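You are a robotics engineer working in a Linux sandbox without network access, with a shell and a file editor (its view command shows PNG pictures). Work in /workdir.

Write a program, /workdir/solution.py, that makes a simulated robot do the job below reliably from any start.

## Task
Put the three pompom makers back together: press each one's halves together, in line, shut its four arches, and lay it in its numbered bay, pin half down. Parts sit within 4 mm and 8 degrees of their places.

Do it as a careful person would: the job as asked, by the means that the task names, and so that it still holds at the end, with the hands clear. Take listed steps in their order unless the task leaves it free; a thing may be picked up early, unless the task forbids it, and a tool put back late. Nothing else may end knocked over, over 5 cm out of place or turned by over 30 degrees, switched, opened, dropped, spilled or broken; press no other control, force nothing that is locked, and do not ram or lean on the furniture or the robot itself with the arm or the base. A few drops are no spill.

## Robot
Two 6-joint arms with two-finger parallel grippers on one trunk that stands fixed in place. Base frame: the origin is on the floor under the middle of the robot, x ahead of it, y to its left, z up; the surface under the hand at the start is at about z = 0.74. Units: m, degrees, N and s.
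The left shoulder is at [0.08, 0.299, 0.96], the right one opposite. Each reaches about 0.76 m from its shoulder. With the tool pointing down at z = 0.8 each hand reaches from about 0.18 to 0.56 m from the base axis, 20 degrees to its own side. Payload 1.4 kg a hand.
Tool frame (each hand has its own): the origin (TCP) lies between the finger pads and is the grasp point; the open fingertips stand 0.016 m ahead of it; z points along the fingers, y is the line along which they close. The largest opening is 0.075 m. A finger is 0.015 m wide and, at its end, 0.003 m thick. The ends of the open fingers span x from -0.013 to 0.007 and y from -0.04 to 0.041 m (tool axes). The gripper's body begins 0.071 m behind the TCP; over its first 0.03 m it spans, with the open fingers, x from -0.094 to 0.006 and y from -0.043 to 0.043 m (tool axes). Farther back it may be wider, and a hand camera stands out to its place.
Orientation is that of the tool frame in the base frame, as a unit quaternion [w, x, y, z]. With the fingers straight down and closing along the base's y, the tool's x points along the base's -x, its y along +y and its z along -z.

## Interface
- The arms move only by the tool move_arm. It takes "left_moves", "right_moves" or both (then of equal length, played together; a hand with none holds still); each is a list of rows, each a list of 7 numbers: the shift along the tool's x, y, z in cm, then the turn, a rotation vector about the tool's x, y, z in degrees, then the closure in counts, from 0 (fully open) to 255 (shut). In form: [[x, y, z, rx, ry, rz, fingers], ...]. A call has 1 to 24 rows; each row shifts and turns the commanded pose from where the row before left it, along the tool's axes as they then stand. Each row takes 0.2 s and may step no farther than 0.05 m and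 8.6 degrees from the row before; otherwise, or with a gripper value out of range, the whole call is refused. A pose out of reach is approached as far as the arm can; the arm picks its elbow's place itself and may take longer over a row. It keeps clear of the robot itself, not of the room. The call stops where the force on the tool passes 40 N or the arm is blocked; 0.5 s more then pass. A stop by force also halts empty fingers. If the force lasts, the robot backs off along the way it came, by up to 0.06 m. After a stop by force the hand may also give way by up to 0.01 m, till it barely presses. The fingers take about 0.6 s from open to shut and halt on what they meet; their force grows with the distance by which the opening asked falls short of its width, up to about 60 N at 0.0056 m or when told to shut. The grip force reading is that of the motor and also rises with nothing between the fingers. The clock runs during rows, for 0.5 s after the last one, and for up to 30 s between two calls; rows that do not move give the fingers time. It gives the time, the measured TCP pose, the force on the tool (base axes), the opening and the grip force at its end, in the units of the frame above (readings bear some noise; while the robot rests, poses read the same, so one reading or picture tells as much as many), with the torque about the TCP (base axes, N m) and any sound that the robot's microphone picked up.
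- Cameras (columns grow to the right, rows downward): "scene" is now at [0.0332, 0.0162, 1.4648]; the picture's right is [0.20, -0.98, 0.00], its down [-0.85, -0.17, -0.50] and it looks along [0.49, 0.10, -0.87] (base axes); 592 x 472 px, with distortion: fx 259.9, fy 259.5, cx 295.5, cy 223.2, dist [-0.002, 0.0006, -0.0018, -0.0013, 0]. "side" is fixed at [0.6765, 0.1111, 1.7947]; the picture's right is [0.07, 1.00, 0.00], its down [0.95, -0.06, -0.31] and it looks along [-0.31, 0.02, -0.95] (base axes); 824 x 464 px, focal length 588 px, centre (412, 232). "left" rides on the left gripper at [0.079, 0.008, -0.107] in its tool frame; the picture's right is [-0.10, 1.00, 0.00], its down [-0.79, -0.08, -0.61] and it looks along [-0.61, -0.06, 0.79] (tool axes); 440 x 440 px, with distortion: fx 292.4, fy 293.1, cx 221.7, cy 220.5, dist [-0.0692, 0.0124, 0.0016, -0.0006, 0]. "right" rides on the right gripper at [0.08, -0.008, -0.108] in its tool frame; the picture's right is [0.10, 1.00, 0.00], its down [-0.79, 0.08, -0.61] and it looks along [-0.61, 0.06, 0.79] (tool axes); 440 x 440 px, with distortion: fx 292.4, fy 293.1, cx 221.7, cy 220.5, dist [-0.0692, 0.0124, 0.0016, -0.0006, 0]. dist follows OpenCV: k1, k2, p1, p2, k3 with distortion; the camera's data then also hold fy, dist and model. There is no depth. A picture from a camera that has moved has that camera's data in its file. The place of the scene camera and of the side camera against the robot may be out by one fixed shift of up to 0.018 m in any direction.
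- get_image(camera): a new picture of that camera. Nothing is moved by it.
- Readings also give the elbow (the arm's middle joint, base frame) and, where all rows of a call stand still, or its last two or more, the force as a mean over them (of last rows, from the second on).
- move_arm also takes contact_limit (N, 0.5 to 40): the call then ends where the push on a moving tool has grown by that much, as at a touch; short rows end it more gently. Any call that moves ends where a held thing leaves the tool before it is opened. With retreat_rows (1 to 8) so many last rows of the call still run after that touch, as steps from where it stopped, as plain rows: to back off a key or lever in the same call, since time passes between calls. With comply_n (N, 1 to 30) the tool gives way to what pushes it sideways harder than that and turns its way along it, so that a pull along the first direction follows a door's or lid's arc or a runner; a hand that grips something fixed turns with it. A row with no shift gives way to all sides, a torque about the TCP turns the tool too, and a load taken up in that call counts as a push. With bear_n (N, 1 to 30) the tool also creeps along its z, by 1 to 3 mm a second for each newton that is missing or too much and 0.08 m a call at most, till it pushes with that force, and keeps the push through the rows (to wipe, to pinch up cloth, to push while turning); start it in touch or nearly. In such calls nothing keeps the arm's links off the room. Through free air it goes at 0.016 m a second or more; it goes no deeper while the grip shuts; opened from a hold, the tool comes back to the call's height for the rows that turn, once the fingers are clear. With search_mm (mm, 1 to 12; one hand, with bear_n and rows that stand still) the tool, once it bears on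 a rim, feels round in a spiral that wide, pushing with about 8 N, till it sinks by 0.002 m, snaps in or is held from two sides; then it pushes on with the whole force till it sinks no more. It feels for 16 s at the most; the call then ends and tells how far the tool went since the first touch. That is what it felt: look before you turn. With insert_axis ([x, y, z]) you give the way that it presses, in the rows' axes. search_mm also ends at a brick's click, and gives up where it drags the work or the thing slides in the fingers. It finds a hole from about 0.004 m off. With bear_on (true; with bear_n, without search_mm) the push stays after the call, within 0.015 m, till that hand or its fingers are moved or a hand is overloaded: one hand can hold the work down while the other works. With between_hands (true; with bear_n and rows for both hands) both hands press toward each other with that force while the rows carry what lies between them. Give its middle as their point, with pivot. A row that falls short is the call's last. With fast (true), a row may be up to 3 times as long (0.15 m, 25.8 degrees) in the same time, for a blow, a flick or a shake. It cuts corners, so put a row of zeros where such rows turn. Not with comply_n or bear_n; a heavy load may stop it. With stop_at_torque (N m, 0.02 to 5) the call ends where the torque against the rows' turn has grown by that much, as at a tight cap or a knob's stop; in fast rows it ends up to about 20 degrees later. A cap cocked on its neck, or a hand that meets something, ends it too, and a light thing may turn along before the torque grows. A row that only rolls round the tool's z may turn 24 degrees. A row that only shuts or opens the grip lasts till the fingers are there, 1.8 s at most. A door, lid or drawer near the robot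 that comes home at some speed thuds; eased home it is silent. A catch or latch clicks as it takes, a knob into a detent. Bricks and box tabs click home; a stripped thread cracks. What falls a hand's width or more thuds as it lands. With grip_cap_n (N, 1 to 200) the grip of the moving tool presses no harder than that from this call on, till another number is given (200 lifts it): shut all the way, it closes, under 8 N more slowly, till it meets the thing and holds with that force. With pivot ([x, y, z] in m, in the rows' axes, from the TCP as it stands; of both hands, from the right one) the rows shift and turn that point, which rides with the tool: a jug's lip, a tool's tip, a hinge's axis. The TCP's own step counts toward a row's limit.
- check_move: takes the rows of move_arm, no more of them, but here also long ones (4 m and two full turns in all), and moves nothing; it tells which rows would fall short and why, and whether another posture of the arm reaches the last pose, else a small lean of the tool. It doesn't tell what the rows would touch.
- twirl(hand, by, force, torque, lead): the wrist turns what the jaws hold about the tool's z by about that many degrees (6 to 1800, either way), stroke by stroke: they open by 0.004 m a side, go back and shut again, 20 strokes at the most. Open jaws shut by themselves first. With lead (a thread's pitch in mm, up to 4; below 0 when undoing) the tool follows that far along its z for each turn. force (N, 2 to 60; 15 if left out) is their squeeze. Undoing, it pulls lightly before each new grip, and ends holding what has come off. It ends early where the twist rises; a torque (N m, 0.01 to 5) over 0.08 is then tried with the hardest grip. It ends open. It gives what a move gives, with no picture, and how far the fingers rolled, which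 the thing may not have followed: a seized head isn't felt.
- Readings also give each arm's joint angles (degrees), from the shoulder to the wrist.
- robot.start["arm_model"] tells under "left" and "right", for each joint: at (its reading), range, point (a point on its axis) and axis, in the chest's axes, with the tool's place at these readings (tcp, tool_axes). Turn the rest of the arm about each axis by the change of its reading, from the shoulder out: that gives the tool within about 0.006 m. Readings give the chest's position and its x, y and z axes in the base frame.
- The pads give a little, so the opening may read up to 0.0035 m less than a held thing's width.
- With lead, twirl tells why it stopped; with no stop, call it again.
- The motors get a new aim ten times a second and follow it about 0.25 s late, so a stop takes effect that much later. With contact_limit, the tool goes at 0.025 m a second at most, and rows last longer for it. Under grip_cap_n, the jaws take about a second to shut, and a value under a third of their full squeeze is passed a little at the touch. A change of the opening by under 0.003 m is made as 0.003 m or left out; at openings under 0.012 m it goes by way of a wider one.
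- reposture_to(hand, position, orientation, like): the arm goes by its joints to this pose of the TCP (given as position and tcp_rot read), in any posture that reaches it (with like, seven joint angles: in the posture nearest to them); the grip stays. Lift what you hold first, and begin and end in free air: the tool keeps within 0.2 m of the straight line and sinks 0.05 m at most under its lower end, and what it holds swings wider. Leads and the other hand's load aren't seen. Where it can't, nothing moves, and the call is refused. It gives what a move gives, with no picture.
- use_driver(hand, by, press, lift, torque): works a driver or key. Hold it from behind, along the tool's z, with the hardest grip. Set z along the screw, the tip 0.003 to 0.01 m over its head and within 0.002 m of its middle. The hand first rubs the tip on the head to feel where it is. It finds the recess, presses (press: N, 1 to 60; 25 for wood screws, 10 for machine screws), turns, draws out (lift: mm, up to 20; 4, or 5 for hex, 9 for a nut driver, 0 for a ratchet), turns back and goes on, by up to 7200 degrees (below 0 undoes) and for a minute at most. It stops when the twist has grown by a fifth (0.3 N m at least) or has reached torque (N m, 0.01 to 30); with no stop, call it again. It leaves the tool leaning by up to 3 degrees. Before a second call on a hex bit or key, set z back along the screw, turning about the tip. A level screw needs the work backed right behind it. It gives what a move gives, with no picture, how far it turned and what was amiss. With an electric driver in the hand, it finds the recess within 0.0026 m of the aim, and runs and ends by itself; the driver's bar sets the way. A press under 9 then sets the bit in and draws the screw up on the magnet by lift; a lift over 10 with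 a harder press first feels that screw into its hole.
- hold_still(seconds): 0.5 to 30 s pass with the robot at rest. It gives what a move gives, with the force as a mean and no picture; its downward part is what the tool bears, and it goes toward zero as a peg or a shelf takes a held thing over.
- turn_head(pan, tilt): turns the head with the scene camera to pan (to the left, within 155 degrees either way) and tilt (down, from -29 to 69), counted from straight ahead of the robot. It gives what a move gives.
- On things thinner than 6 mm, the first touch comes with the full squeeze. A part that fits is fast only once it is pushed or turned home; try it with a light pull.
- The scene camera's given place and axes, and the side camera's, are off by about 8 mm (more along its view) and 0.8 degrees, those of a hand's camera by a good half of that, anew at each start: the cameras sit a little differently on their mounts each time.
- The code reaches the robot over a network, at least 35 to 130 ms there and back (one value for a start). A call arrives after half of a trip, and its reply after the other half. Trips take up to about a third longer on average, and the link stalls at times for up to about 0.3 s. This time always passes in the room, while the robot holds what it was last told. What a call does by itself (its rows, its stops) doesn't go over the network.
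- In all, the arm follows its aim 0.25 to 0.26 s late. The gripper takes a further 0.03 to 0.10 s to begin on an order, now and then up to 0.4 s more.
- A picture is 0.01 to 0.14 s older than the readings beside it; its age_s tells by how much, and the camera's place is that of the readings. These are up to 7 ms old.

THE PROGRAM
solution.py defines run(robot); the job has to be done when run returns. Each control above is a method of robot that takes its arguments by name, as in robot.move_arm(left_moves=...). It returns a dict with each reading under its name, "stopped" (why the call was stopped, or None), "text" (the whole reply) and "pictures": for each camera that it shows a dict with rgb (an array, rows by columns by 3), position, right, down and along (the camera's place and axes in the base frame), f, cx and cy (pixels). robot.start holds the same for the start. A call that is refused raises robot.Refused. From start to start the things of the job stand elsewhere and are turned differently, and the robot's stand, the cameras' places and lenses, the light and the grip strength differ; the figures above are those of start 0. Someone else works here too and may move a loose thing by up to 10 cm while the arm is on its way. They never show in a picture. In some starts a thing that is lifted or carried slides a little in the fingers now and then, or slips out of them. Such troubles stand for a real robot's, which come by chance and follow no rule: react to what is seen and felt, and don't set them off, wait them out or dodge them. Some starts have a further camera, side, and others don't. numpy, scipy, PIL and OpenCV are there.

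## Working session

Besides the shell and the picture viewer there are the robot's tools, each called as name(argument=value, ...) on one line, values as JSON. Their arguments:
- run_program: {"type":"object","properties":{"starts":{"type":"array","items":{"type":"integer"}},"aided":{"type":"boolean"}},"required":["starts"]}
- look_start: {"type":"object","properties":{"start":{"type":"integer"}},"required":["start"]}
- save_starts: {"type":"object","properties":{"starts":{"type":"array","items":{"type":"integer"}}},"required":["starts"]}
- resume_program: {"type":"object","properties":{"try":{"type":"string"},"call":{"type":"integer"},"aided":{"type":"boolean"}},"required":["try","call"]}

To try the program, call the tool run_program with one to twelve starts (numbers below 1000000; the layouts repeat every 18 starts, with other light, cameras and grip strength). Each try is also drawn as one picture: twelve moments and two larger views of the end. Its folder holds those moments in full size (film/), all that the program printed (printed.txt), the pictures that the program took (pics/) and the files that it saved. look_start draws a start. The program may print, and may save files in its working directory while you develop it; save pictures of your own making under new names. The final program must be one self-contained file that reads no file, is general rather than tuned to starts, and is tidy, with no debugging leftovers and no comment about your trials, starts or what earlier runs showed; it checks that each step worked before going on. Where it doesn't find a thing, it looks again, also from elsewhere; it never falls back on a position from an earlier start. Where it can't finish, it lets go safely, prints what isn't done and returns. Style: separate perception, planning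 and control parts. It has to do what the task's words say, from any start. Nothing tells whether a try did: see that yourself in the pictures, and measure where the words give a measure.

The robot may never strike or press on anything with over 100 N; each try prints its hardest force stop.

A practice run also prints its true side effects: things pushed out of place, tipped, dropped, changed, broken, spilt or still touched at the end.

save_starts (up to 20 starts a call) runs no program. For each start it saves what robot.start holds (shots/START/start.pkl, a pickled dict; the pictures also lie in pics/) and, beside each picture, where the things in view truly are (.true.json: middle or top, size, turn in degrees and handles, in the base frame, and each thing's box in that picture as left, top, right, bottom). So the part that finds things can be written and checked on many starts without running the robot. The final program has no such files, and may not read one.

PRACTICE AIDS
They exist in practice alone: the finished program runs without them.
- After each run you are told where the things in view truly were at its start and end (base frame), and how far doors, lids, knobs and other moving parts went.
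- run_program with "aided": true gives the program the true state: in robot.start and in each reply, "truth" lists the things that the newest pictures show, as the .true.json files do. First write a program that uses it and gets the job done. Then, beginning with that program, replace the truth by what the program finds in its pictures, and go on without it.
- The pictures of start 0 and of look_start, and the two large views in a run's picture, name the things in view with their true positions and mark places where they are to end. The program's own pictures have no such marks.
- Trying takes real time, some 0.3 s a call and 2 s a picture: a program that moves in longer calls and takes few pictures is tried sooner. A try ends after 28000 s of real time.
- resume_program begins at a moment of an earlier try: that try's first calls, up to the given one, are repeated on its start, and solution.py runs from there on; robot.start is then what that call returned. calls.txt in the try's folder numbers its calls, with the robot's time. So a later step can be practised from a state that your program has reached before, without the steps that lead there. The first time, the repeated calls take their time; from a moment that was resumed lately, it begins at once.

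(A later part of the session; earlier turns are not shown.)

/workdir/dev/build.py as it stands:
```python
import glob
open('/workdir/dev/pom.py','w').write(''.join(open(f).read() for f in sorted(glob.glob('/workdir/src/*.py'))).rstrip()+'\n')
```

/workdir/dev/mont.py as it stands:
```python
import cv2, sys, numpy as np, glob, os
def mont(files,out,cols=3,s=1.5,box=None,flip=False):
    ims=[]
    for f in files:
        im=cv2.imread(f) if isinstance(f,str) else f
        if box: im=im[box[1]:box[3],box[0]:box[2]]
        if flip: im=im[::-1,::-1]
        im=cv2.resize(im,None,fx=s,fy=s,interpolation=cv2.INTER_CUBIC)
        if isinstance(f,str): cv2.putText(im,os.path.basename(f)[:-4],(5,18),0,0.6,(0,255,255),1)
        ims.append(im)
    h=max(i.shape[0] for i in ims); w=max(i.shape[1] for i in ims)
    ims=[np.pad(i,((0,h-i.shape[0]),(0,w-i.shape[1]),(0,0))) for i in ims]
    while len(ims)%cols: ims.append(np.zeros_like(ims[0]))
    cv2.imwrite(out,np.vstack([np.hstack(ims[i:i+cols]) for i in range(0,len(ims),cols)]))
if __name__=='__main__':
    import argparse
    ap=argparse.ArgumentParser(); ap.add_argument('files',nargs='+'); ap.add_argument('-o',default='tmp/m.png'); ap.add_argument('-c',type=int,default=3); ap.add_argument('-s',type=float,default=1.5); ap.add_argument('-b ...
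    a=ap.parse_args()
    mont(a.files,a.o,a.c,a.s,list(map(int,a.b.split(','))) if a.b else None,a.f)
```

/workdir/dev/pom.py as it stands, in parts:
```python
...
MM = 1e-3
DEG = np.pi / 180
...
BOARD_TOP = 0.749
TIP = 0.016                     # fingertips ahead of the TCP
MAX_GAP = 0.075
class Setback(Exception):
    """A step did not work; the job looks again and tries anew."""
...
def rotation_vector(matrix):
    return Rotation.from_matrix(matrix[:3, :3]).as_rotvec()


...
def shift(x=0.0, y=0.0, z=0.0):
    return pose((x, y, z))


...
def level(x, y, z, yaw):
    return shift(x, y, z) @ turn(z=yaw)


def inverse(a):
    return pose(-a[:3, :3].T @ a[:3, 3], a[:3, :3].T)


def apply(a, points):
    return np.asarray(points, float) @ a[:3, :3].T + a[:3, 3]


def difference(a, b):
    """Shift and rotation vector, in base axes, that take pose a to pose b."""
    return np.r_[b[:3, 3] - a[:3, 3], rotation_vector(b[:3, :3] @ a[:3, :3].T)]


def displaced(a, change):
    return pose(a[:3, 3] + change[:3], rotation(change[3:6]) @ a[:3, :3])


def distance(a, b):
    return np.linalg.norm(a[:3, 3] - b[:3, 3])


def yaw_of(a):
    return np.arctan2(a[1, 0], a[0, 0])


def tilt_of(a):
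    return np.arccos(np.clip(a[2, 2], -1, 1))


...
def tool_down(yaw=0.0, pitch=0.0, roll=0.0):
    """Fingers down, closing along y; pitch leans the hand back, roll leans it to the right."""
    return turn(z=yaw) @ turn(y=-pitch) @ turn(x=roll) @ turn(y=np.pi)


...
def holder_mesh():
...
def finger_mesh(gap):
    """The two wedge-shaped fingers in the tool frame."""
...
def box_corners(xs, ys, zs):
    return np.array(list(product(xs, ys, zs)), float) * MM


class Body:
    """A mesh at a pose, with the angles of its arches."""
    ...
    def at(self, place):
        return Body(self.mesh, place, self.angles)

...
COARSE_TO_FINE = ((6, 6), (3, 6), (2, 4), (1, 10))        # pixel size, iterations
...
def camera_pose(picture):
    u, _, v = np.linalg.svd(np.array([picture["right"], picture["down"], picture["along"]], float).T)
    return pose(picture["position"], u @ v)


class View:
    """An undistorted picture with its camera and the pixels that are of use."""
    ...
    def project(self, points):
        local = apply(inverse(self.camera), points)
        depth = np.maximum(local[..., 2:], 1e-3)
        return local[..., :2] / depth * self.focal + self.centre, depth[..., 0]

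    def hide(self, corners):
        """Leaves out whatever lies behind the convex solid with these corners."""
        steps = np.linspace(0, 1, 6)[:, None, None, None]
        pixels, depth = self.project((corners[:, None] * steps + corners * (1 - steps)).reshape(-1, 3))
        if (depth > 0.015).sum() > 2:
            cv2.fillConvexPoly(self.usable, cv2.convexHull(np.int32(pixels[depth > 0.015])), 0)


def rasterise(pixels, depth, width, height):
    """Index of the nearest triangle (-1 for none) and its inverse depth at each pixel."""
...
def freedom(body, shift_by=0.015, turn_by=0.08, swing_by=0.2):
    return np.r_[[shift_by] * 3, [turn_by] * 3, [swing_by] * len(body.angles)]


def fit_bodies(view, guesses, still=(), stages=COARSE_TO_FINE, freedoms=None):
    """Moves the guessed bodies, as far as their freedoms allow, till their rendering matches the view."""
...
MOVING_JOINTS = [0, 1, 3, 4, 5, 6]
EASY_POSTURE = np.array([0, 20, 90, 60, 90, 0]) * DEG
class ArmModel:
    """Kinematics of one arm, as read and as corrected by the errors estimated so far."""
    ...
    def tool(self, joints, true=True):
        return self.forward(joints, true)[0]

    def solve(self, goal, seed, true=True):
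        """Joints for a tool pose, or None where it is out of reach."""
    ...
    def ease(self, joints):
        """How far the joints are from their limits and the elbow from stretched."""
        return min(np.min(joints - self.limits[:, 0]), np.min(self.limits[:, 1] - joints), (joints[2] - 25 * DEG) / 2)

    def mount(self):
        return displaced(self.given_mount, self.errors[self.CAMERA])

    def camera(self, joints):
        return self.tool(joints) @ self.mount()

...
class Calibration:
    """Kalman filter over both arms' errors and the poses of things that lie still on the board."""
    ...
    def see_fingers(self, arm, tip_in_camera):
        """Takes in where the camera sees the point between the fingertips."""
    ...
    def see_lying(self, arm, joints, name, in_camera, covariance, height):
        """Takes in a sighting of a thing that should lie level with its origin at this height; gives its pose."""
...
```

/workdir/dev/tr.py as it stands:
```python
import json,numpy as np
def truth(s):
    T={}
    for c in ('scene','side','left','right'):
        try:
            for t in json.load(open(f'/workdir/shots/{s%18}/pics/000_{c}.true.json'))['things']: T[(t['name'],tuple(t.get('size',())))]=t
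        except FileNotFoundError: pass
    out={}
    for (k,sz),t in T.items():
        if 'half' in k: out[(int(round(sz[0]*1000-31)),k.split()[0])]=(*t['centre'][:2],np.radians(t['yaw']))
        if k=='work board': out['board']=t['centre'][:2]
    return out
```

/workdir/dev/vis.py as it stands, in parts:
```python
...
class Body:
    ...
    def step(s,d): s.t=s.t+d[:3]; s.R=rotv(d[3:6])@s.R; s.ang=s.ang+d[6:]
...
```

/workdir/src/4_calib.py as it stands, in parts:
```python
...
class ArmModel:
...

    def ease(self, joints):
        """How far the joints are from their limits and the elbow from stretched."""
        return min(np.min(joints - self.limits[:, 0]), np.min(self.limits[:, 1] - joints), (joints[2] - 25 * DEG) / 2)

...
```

View /workdir/tmp/m.png

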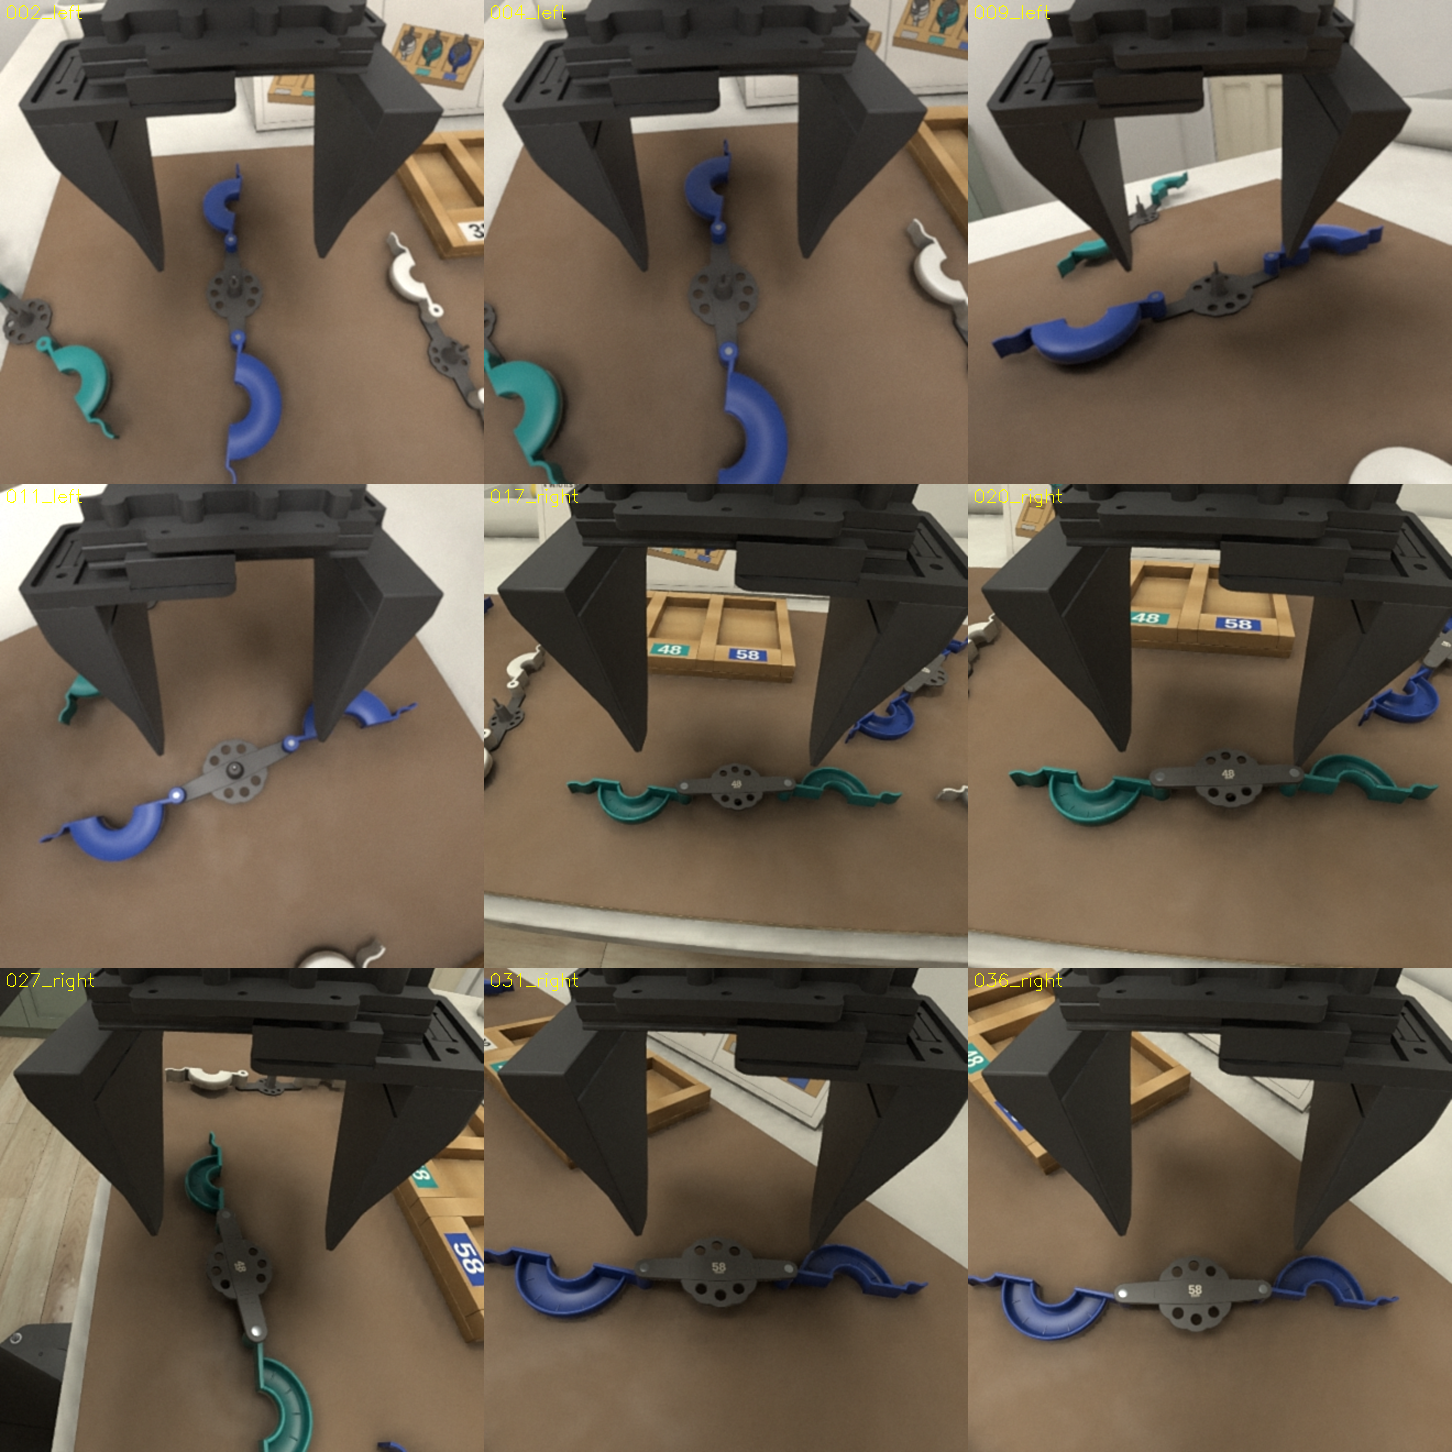

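View /workdir/tmp/m2.png

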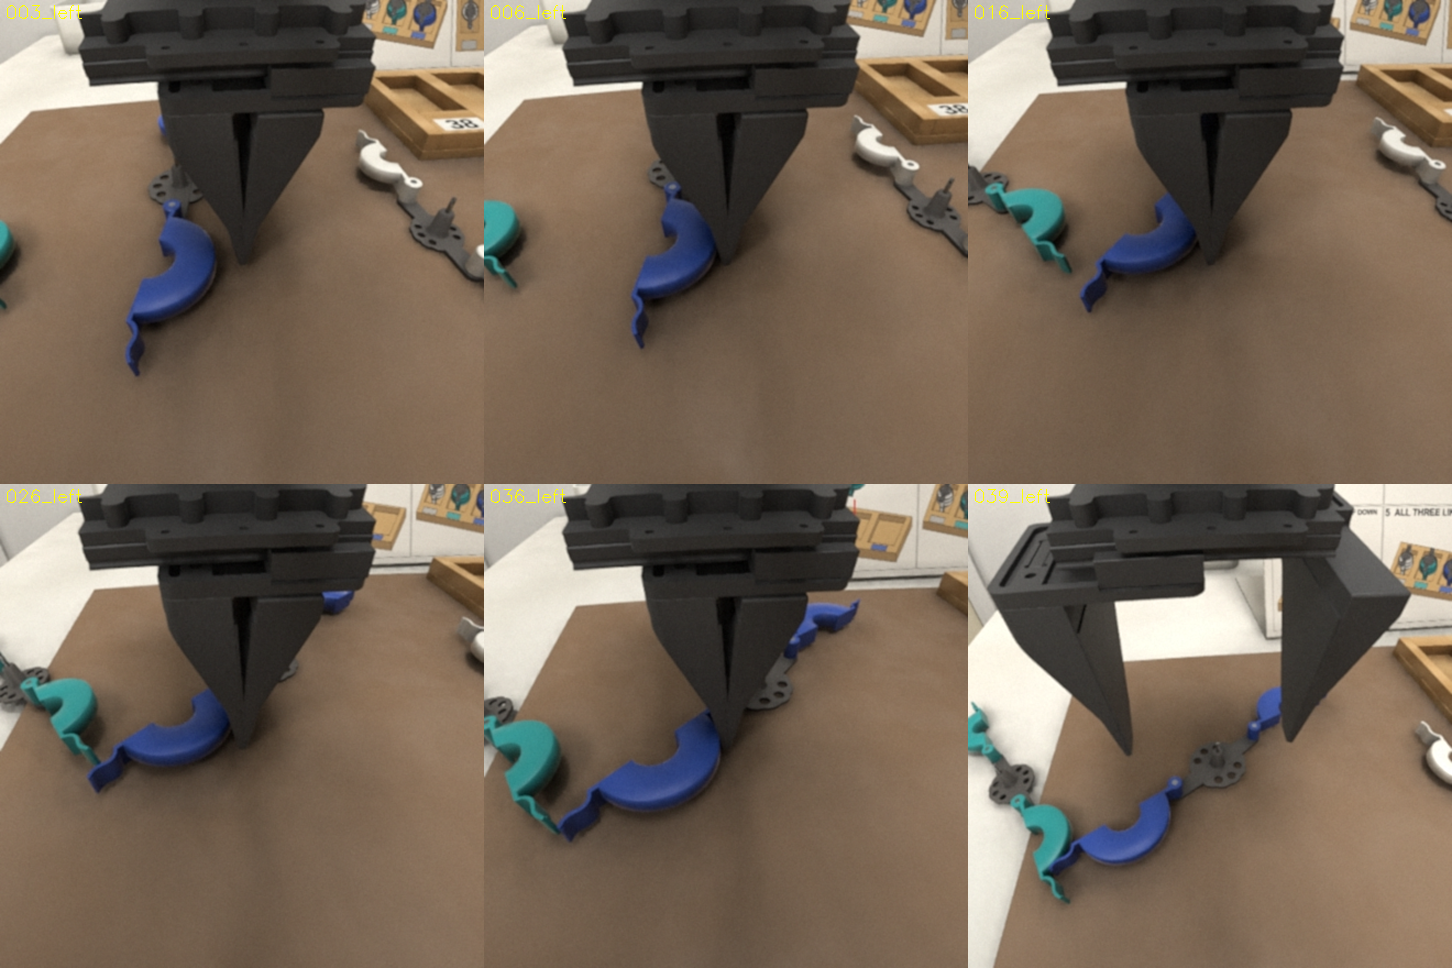

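```bash
cd /workdir; python dev/mont.py runs/003_start0/pics/0{15,18,20,22,24,27,29}_*.png runs/003_start0/pics/025_scene.png -o tmp/m.png -c 3 -s 1.1 -f
```

```text
(no output)
```

View /workdir/tmp/m.png

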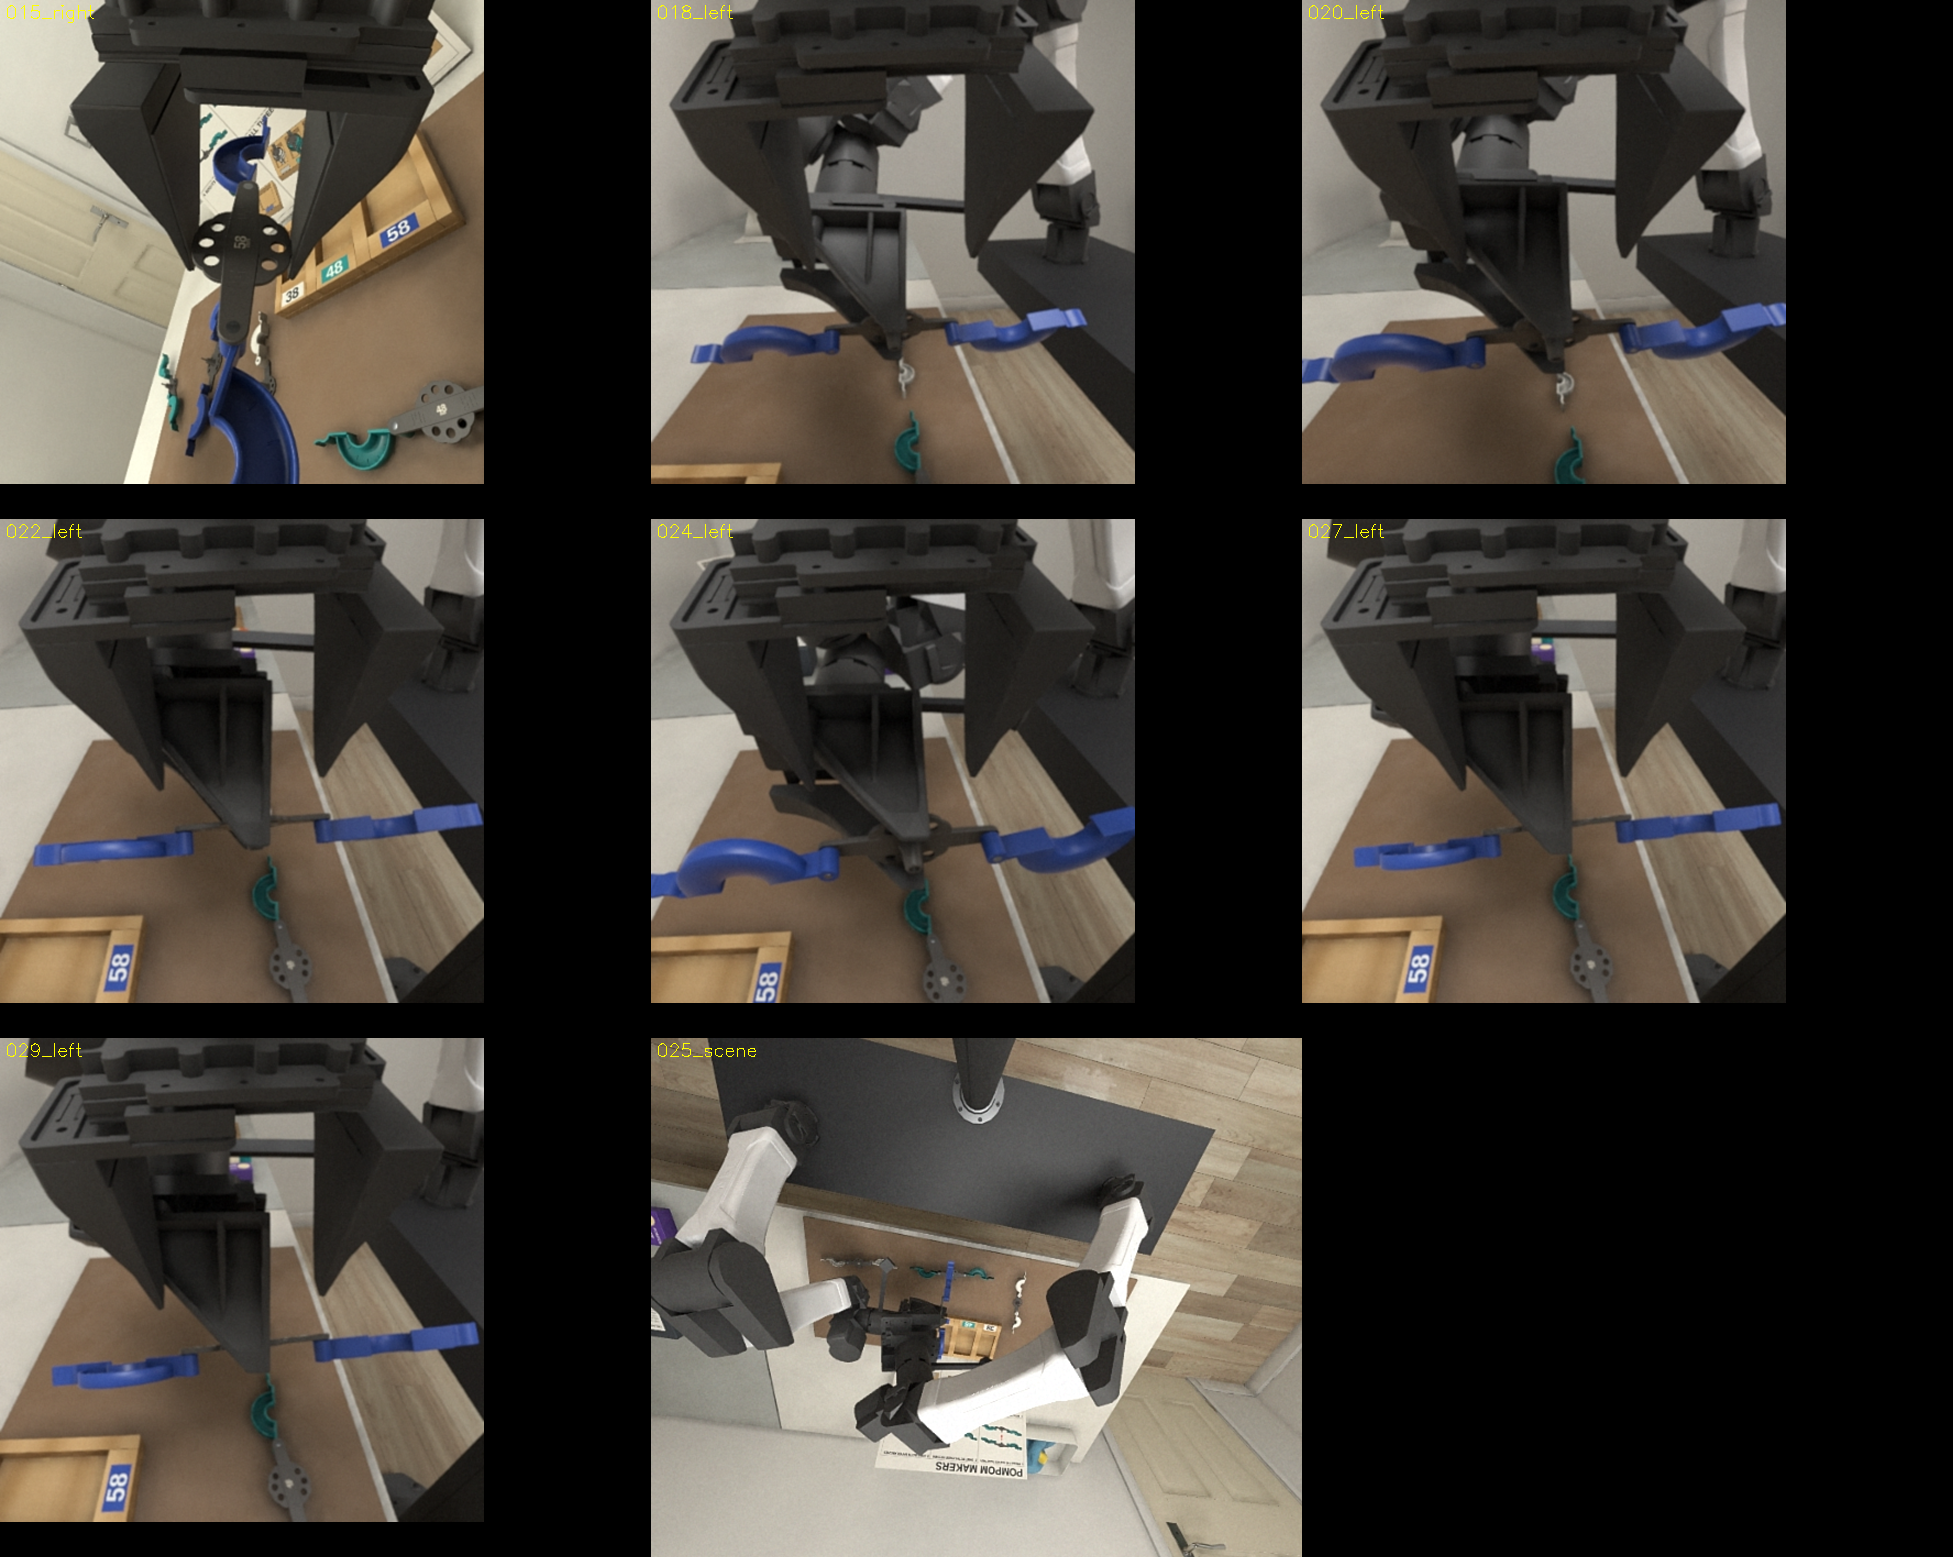

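```bash
cd /workdir; cat > src/5_control.py <<'E'

# =============================================================================================
# Control: one arm with its gripper and camera
# =============================================================================================

SIDES = {"left": 1, "right": -1}
GRIPPER_BODY = np.r_[box_corners((7,), (-100, 100), (-47, -80)), box_corners((-40,), (-100, 100), (-77, -80))]
HAND_HULLS = (np.r_[box_corners((-6, 9), (-4, 4), (16,)), box_corners((-52, 11), (-20, 20), (-50,))],
              np.r_[box_corners((-52, 11), (-20, 20), (-50,)), box_corners((-95, 11), (-50, 50), (-75, -200))],
              box_corners((0, 100), (-30, 30), (-90, -140)))


class Hand:
    """Brings the tool to true poses in spite of soft joints and friction."""

    FRICTION = np.array([0.28, 0.59, 0.52, 0.6, 0.54, 0.33]) * DEG      # how far each joint trails its command
    STILL = 0.04 * DEG

    def __init__(self, robot, side):
        self.robot, self.side, self.sign = robot, side, SIDES[side]
        self.arm = ArmModel(robot.start, side)
        self.arm.given_mount = inverse(self.arm.tool(self.arm.rest, False)) @ camera_pose(robot.start["pictures"][side])
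        self.joints, self.lead = self.arm.rest, np.zeros(6)
        self.closure, self.load = 0, None
        self._read(robot.start)

    @property
    def pose(self):
        return self.arm.tool(self.joints)

    def _moved_to(self, read, seed):
        joints = self.arm.solve(read, seed, False)
        joints = seed if joints is None else joints
        self.lead, self.joints = self.lead - (joints - self.joints), joints

    def _read(self, reply):
        def reading(name):
            return np.array(reply[f"{self.side}_{name}"])

        self._moved_to(pose(reading("position"), Rotation.from_quat(np.roll(reading("tcp_rot"), -1)).as_matrix()),
                       reading("joint angles")[MOVING_JOINTS] * DEG)
        self.gap, self.force = float(reading("finger_gap")), reading("contact_force")

    def _send(self, commands, **options):
        """Commands these joint angles, row by row; gives the reason of a stop, or None."""
        for first in range(0, len(commands), 24):
            part = [self.joints + self.lead, *commands[first:first + 24]]
            poses = [self.arm.tool(joints, False) for joints in part]
            steps = [inverse(a) @ b for a, b in zip(poses, poses[1:])]
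            rows = [np.r_[step[:3, 3] * 100, rotation_vector(step) / DEG].tolist() + [self.closure] for step in steps]
            reply = self.robot.move_arm(**{self.side + "_moves": rows}, **options)
            self.lead = part[-1] - self.joints
            self._read(reply)
            if reply["stopped"]:
                self.lead = np.zeros(6)
                return reply["stopped"]
        return None

    def _track(self, goals, step):
        """Joint angles along straight lines through the goals."""
        track, here = [self.joints], self.pose
        for goal in goals:
            change = difference(here, goal)
            count = int(max(np.linalg.norm(change[:3]) / step, np.linalg.norm(change[3:]) / (6 * DEG))) + 1
            for share in np.arange(1, count + 1) / count:
                track.append(self.arm.solve(displaced(here, change * share), track[-1]))
                if track[-1] is None:
                    raise Setback(f"the {self.side} hand cannot reach")
            here = goal
        return track

    def _drive(self, track, touching=False, **options):
        """Follows the track, leading each joint by its friction."""
        lead, commands, anchor = np.clip(self.lead, -self.FRICTION, self.FRICTION), [], track[0]
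        driven = np.zeros(6, bool)
        for joints in track[1:]:
            moving = np.abs(joints - anchor) > self.STILL
            lead = np.where(moving, self.FRICTION * np.sign(joints - anchor), lead)
            anchor, driven = np.where(moving, joints, anchor), driven | moving
            commands.append(joints + lead)
        stopped = self._send(commands, **options)
        if not touching and not stopped:
            slid = driven & (np.abs(self.joints - track[0]) > 0.3 * self.FRICTION)
            self.lead = np.where(slid, lead, np.clip(self.lead, -self.FRICTION, self.FRICTION))
        return stopped

    def move(self, *goals, step=0.02, **options):
        """Moves along straight lines; gives the reason of a stop, or None."""
        return self._drive(self._track(goals, step), **options)

    def settle(self, goal, within=1.0 * MM, tries=4):
        """Nudges the tool till it stands at the goal."""
        for _ in range(tries):
            error = difference(self.pose, goal)
            if np.linalg.norm(error[:3]) < within and np.linalg.norm(error[3:]) < 1.5 * DEG:
                break
            self.move(goal, step=0.004)

    def swing_to(self, target):
        """Goes to these joint angles, the tool's point on a straight line where the arm allows."""
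        start, end = self.pose, self.arm.tool(target)
        count = int(max(distance(start, end) / 0.03, np.abs(target - self.joints).sum() / (9 * DEG),
                        np.linalg.norm(difference(start, end)[3:]) / (5 * DEG))) + 2
        shares = np.arange(count + 1) / count
        between = [self.joints + (target - self.joints) * share for share in shares]
        straight = [self.arm.solve(pose(start[:3, 3] + (end - start)[:3, 3] * share, self.arm.tool(joints)[:3, :3]), joints)
                    for share, joints in zip(shares, between)]
        return self._drive(between if any(joints is None for joints in straight) else straight)

    def open(self, gap=MAX_GAP):
        self.closure, self.load = round(255 * (1 - min(gap / MAX_GAP, 1))), None
        self._send([self.joints + self.lead])

    def shut(self, force):
        self.closure = 255
        self._send([self.joints + self.lead] * 3, grip_cap_n=force)

    def picture(self):
        picture = self.robot.get_image(camera=self.side)["pictures"][self.side]
        self._moved_to(camera_pose(picture) @ inverse(self.arm.given_mount), self.joints)
        return picture

    def view(self, picture):
        view = View(picture, self.arm.camera(self.joints))
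        view.hide(apply(self.pose, GRIPPER_BODY))
        view.fingers = [Body(finger_mesh(self.gap), self.pose)]
        return view
E
python dev/build.py
cat > dev/dv.py <<'E'
"""Development helpers (not part of the solution)."""
import os,sys,pickle,time
os.environ.setdefault('OMP_NUM_THREADS','1'); os.environ.setdefault('OPENBLAS_NUM_THREADS','1')
import numpy as np, cv2
import pom
from pom import *
np.set_printoptions(precision=2, suppress=True, linewidth=170)
class Rec:
    def __init__(s,robot,verbose=False):
        s._r=robot; s.start=robot.start; s.Refused=robot.Refused; s.n=0; s.last=robot.start; s.truth={}; s.f=open('calls_full.txt','w'); s.note(robot.start)
    def note(s,rep):
        if isinstance(rep,dict):
            for t in rep.get('truth',None) or []:
                k=t['name']+(str(int(round(t['size'][0]*1000-31))) if 'half' in t['name'] else '')
                s.truth[k]=t
    def __getattr__(s,name):
        f=getattr(s._r,name)
        def call(**kw):
            rep=f(**kw); s.n+=1; s.note(rep)
            if name!='get_image': s.last=rep
            o={k:(len(v) if k.endswith('moves') else v) for k,v in kw.items()}
            txt=rep.get('text','')
            s.f.write(f"#{s.n} {name} {o} stopped={rep.get('stopped')}\n   {txt if name!='get_image' else ''}\n"); s.f.flush()
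            if rep.get('stopped'): print('  !! call',s.n,'stopped:',rep['stopped'])
            return rep
        return call
def fmt(p):
    return f"({p[0,3]*1e3:.1f},{p[1,3]*1e3:.1f},{(p[2,3]-BOARD_TOP)*1e3:.1f} yaw {yaw_of(p)/DEG:.1f} tilt {min(tilt_of(p),np.pi-tilt_of(p))/DEG:.1f})"
def fd(d): return f"[{d[0]*1e3:.1f} {d[1]*1e3:.1f} {d[2]*1e3:.1f} | {d[3]/DEG:.1f} {d[4]/DEG:.1f} {d[5]/DEG:.1f}]"
def overlay(view,bodies,name):
    im=view.image.copy()*(0.6+0.4*view.usable[...,None]); im=cv2.resize(im,None,fx=2,fy=2,interpolation=cv2.INTER_CUBIC).clip(0,255)
    faces=np.concatenate([b.faces() for b in bodies]); lab=np.concatenate([b.mesh.link+10*i+1 for i,b in enumerate(bodies)])
    px,dep=view.project(faces); ok=dep.min(1)>0.02
    ids,_=rasterise((px[ok]+0.5)*2-0.5,dep[ok],im.shape[1],im.shape[0]); L=np.r_[lab[ok],0][ids]
    e=(L!=np.roll(L,1,0))|(L!=np.roll(L,1,1)); im[e]=0.4*im[e]+0.6*np.array((255,255,0))
    cv2.imwrite(name,np.uint8(im)[::-1,::-1,::-1])
class _P(pickle.Pickler):
    def persistent_id(s,o): return 'robot' if isinstance(o,Rec) else None
def save_state(name,rec,state):
    with open(name+'.state','wb') as f: _P(f).dump((rec.n,state))
    print('== state',name,'at call',rec.n)
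def load_state(path,rec):
    class U(pickle.Unpickler):
        def persistent_load(s,i): return rec
    n,state=U(open(path,'rb')).load(); rec.n=n
    return state
E
cat > dev/x1.py <<'E'
from dv import *
from tr import truth
def calibrate_fingers(cal,h,pic):
    v=h.view(pic); f=v.fingers[0]; v.fingers=[]
    fit,=fit_bodies(v,[f],freedoms=[freedom(f,.006,.3*DEG)])
    ok=cal.see_fingers(h.arm,apply(inverse(v.camera)@fit.body.pose,(0,0,TIP)))
    print(h.side,'fingers',round(fit.agreement,2),ok,h.arm.errors[18:21]*1e3)
def aim(h,target,axes,rng,ahead=0.045):
    m=h.arm.mount(); d=np.array([-0.004,0,TIP+ahead])-m[:3,3]; d/=np.linalg.norm(d)
    return pose(np.array(target)-axes[:3,:3]@(m[:3,3]+d*rng),axes[:3,:3])
def goto(h,goal):
    q=h.arm.solve(goal,EASY_POSTURE+[np.arctan2(goal[1,3]-h.arm.points[0][1],goal[0,3]-h.arm.points[0][0]),0,0,0,0,0])
    if q is None: raise Setback('reach')
    h.swing_to(q)
def see(cal,h,name,guess,height,wide=False,tag=None):
    pic=h.picture(); v=h.view(pic)
    fit,=fit_bodies(v,[guess],stages=((10,6),)+COARSE_TO_FINE if wide else COARSE_TO_FINE,freedoms=[freedom(guess,0.03 if wide else 0.015)])
    overlay(v,[fit.body]+v.fingers,f'o{h.robot.n:03d}.jpg')
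    p=cal.see_lying(h.arm,h.joints,name,inverse(v.camera)@fit.body.pose,fit.covariance,height)
    print(h.robot.n,h.side,name,'agr',round(fit.agreement,2),'moved',fd(difference(guess.pose,fit.body.pose)),'->',fmt(p),fit.body.angles/DEG,name in cal.landmarks)
    return fit.body.at(p)
def run(robot):
    robot=Rec(robot); T=truth(0)
    L,R=Hand(robot,'left'),Hand(robot,'right'); cal=Calibration([L.arm,R.arm])
    for h in (L,R): calibrate_fingers(cal,h,robot.start['pictures'][h.side])
    holder=Body(holder_mesh(),level(0.53,0.067,BOARD_TOP,0))
    goto(L,shift(0.3,0.4,0.95)@tool_down())
    for h,other in ((R,L),(L,R)):
        for yaw,pitch,rng in ((0,0,0.3),(-h.sign*40,10,0.25),(h.sign*15,10,0.22)):
            g=aim(h,holder.pose[:3,3]+(-0.01,0,0.02),tool_down(yaw*DEG,pitch*DEG),rng,0.06)
            goto(h,g); print('  err',fd(difference(g,h.pose)))
            holder=see(cal,h,'holder',holder,BOARD_TOP,wide=True)
        goto(h,shift(0.3,0.4*h.sign,0.92)@tool_down())
    print(L.arm.errors[:6]/DEG,R.arm.errors[:6]/DEG)
    save_state('cal',robot,(L,R,cal,holder))
    rng=np.random.default_rng(0)
    g0=shift(0.35,-0.1,0.83)@tool_down(0.3)
    goto(R,g0); print('far',fd(difference(g0,R.pose)))
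    for size in (20,20,8,8,8,4,4,4,2,2,2,2,1,1,1):
        d=rng.normal(size=3); g=displaced(R.pose,np.r_[d/np.linalg.norm(d)*size*MM,0,0,0])
        out=[]
        for k in range(3):
            R.move(g,step=0.004 if k or size<10 else 0.01); out.append(fd(difference(g,R.pose)))
        print(size,*out)
E
cat > solution.py <<'E'
import sys; sys.path.insert(0,'/workdir/dev')
from x1 import run
E
export OMP_NUM_THREADS=1; python -c "
import sys;sys.path.insert(0,'dev')
from dv import *
print(tool_down(0,.3,0)[:3,2],tool_down(0,0,.3)[:3,2])"
```

```text
[ 0.3   0.   -0.96] [ 0.    0.3  -0.96]
```

run_program(starts=[0])

```text
start 0: the program crashed; ended at 4 s after 1 calls; force stops 0; side effects: none; picture: runs/009_start0/film.png
truly, at the start (base frame, m): pin half middle [0.386, 0.203, 0.762], turned 8.0 degrees; pin half middle [0.441, 0.498, 0.762], turned -133.0 degrees; pin half middle [0.45, 0.344, 0.762], turned -1.0 degrees; socket half middle [0.346, -0.232, 0.757], turned 98.0 degrees; socket half middle [0.332, 0.008, 0.757], turned -83.0 degrees; socket half middle [0.477, -0.17, 0.757], turned -42.0 degrees; teal first upper arch middle [0.341, -0.057, 0.754], turned to 168.0 degrees (shut 0.0, open 180.0); teal second upper arch middle [0.322, 0.073, 0.754], turned to 170.0 degrees (shut 0.0, open 180.0); white first upper arch middle [0.339, -0.177, 0.754], turned to 166.0 degrees (shut 0.0, open 180.0); blue second upper arch middle [0.419, -0.121, 0.754], turned to 169.0 degrees (shut 0.0, open 180.0); work board middle [0.436, 0.07, 0.744], turned -90.0 degrees; white second lower arch middle [0.331, 0.196, 0.76], turned to 168.0 degrees (shut 0.0, open 180.0); blue second lower arch middle [0.374, 0.343, 0.761], turned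 to 170.0 degrees (shut 0.0, open 180.0); white first lower arch middle [0.44, 0.212, 0.76], turned to 172.0 degrees (shut 0.0, open 180.0); teal first lower arch middle [0.397, 0.449, 0.76], turned to 170.0 degrees (shut 0.0, open 180.0); maker holder middle [0.53, 0.067, 0.759], turned -90.0 degrees
truly, at the end (base frame, m): pin half middle [0.386, 0.203, 0.762], turned 8.0 degrees; pin half middle [0.441, 0.498, 0.762], turned -133.0 degrees; pin half middle [0.45, 0.344, 0.762], turned -1.0 degrees; socket half middle [0.346, -0.232, 0.757], turned 98.0 degrees; socket half middle [0.332, 0.008, 0.757], turned -83.0 degrees; socket half middle [0.477, -0.17, 0.757], turned -42.0 degrees; blue second lower arch middle [0.374, 0.343, 0.761], turned to 170.0 degrees (shut 0.0, open 180.0); teal first lower arch middle [0.397, 0.449, 0.76], turned to 170.0 degrees (shut 0.0, open 180.0); teal first upper arch middle [0.341, -0.057, 0.754], turned to 168.0 degrees (shut 0.0, open 180.0); teal second upper arch middle [0.322, 0.073, 0.754], turned to 170.0 degrees (shut 0.0, open 180.0); white first upper arch middle [0.339, -0.177, 0.754], turned to 166.0 degrees (shut 0.0, open 180.0); white second lower arch middle [0.331, 0.196, 0.76], turned to 168.0 degrees (shut 0.0, open 180.0); blue second upper arch middle [0.419, -0.121, 0.754], turned to 169.0 degrees (shut 0.0, open 180.0); work board middle [0.436, 0.07, 0.744], turned -90.0 degrees; white first lower arch middle [0.44, 0.212, 0.76], turned to 172.0 degrees (shut 0.0, open 180.0); blue first lower arch middle [0.526, 0.344, 0.761], turned to 168.0 degrees (shut 0.0, open 180.0)
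truly, parts that move: teal first upper arch turns from 0 (shut) to 180 (open) degrees: 168 at the start, 168 to 168 on the way, 168 at the end; teal second upper arch turns from 0 (shut) to 180 (open) degrees: 170 at the start, 170 to 170 on the way, 170 at the end; white first upper arch turns from 0 (shut) to 180 (open) degrees: 166 at the start, 166 to 166 on the way, 166 at the end; blue second upper arch turns from 0 (shut) to 180 (open) degrees: 169 at the start, 169 to 169 on the way, 169 at the end; white second lower arch turns from 0 (shut) to 180 (open) degrees: 168 at the start, 168 to 168 on the way, 168 at the end; blue second lower arch turns from 0 (shut) to 180 (open) degrees: 170 at the start, 170 to 170 on the way, 170 at the end; white first lower arch turns from 0 (shut) to 180 (open) degrees: 172 at the start, 172 to 172 on the way, 172 at the end; teal first lower arch turns from 0 (shut) to 180 (open) degrees: 170 at the start, 170 to 170 on the way, 170 at the end
left fingers 0.94 True [10.26  2.6  -6.93]
right fingers 0.91 True [0.25 1.56 1.57]
Traceback (most recent call last):
  File "/workdir/dev/x1.py", line 31, in run
    goto(h,g); print('  err',fd(difference(g,h.pose)))
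    ~~~~^^^^^
  File "/workdir/dev/x1.py", line 13, in goto
    if q is None: raise Setback('reach')
                  ^^^^^^^^^^^^^^^^^^^^^^
pom.Setback: reach
```

```bash
cd /workdir; export OMP_NUM_THREADS=1; cat > tmp/reach.py <<'E'
import sys;sys.path.insert(0,'dev')
from dv import *
st=pickle.load(open('shots/0/start.pkl','rb'))
a=ArmModel(st,'left')
print(a.points,a.axes,a.limits/DEG,a.tool_at_rest,a.rest/DEG)
for z in (0.755,0.80,0.85,0.9):
  out=[]
  for p in (-20,-10,0,10,20,30,40,50,60):
    rs=[]
    for r in np.arange(0.08,0.9,0.01):
        g=shift(0.06+r,0.3,z)@tool_down(0,p*DEG)@shift(z=-TIP)
        q=a.solve(g,EASY_POSTURE)
        if q is not None and a.ease(q)>3*DEG: rs.append(r)
    out.append(f"{p}:{min(rs):.2f}-{max(rs):.2f}")
  print(z,*out)
t=time.time()
for i in range(20): a.solve(shift(0.5,0.1,0.8)@tool_down(0,0.3),EASY_POSTURE)
print((time.time()-t)/20)
t=time.time()
for i in range(20): a.solve(shift(0.9,0.1,0.8)@tool_down(0,0.3),EASY_POSTURE)
print((time.time()-t)/20)
E
python tmp/reach.py
```

```text
[[0.06 0.3  0.92]
 [0.08 0.3  0.96]
 [0.07 0.3  1.22]
 [0.31 0.29 1.27]
 [0.35 0.29 1.2 ]
 [0.31 0.29 1.16]] [[ 0.    0.   -1.  ]
 [ 0.04  1.    0.  ]
 [ 0.04  1.    0.  ]
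 [ 0.04  1.    0.  ]
 [ 1.   -0.04  0.01]
 [-0.01  0.    1.  ]] [[-148.  173.]
 [ -88.  118.]
 [   2.  175.]
 [ -88.   88.]
 [   2.  178.]
 [-118.  118.]] [[-1.    0.    0.    0.27]
 [ 0.    1.   -0.    0.29]
 [-0.01 -0.   -1.    1.03]
 [ 0.    0.    0.    1.  ]] [ 2.54 -3.21 96.22 86.71 89.85  2.48]
0.755 -20:0.08-0.39 -10:0.08-0.44 0:0.08-0.48 10:0.11-0.52 20:0.16-0.57 30:0.21-0.61 40:0.25-0.66 50:0.29-0.69 60:0.34-0.72
0.8 -20:0.08-0.37 -10:0.08-0.43 0:0.08-0.47 10:0.08-0.52 20:0.09-0.56 30:0.17-0.61 40:0.23-0.65 50:0.28-0.69 60:0.32-0.73
0.85 -20:0.08-0.34 -10:0.08-0.40 0:0.08-0.46 10:0.08-0.50 20:0.08-0.55 30:0.08-0.60 40:0.13-0.64 50:0.24-0.69 60:0.31-0.72
0.9 -20:0.08-0.29 -10:0.08-0.36 0:0.08-0.43 10:0.08-0.49 20:0.08-0.53 30:0.08-0.58 40:0.10-0.63 50:0.15-0.67 60:0.20-0.71
0.000977635383605957
0.004793298244476318
```

```bash
cd /workdir; python - <<'E'
import re
s=open('src/4_calib.py').read()
s=s.replace('''    def ease(self, joints):''','''    def bearing(self, point):
        """Direction from the shoulder to a point, seen from above."""
        return np.arctan2(*(np.asarray(point)[:2] - self.points[0, :2])[::-1])

    def reach(self, goal, spare=3 * DEG):
        """Joints for a tool pose that the arm reaches with this much ease, or None."""
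        joints = self.solve(goal, EASY_POSTURE + np.eye(6)[0] * self.axes[0, 2] * self.bearing(goal[:3, 3]))
        return joints if joints is not None and self.ease(joints) > spare else None

    def ease(self, joints):''')
open('src/4_calib.py','w').write(s)
s=open('dev/x1.py').read()
s=s.replace("q=h.arm.solve(goal,EASY_POSTURE+[np.arctan2(goal[1,3]-h.arm.points[0][1],goal[0,3]-h.arm.points[0][0]),0,0,0,0,0])","q=h.arm.reach(goal)")
s=s.replace('''        for yaw,pitch,rng in ((0,0,0.3),(-h.sign*40,10,0.25),(h.sign*15,10,0.22)):
            g=aim(h,holder.pose[:3,3]+(-0.01,0,0.02),tool_down(yaw*DEG,pitch*DEG),rng,0.06)
''','''        for yaw,rng in ((0,0.32),(-35,0.25),(35,0.23)):
            b=h.arm.bearing(holder.pose[:3,3])
            for pitch in (0,10,20,30):
                g=aim(h,holder.pose[:3,3]+(-0.01,0,0.02),tool_down(b+yaw*DEG,pitch*DEG),rng,0.07)
                if h.arm.reach(g) is not None: break
''')
open('dev/x1.py','w').write(s)
E
python dev/build.py
```

```text
(no output)
```

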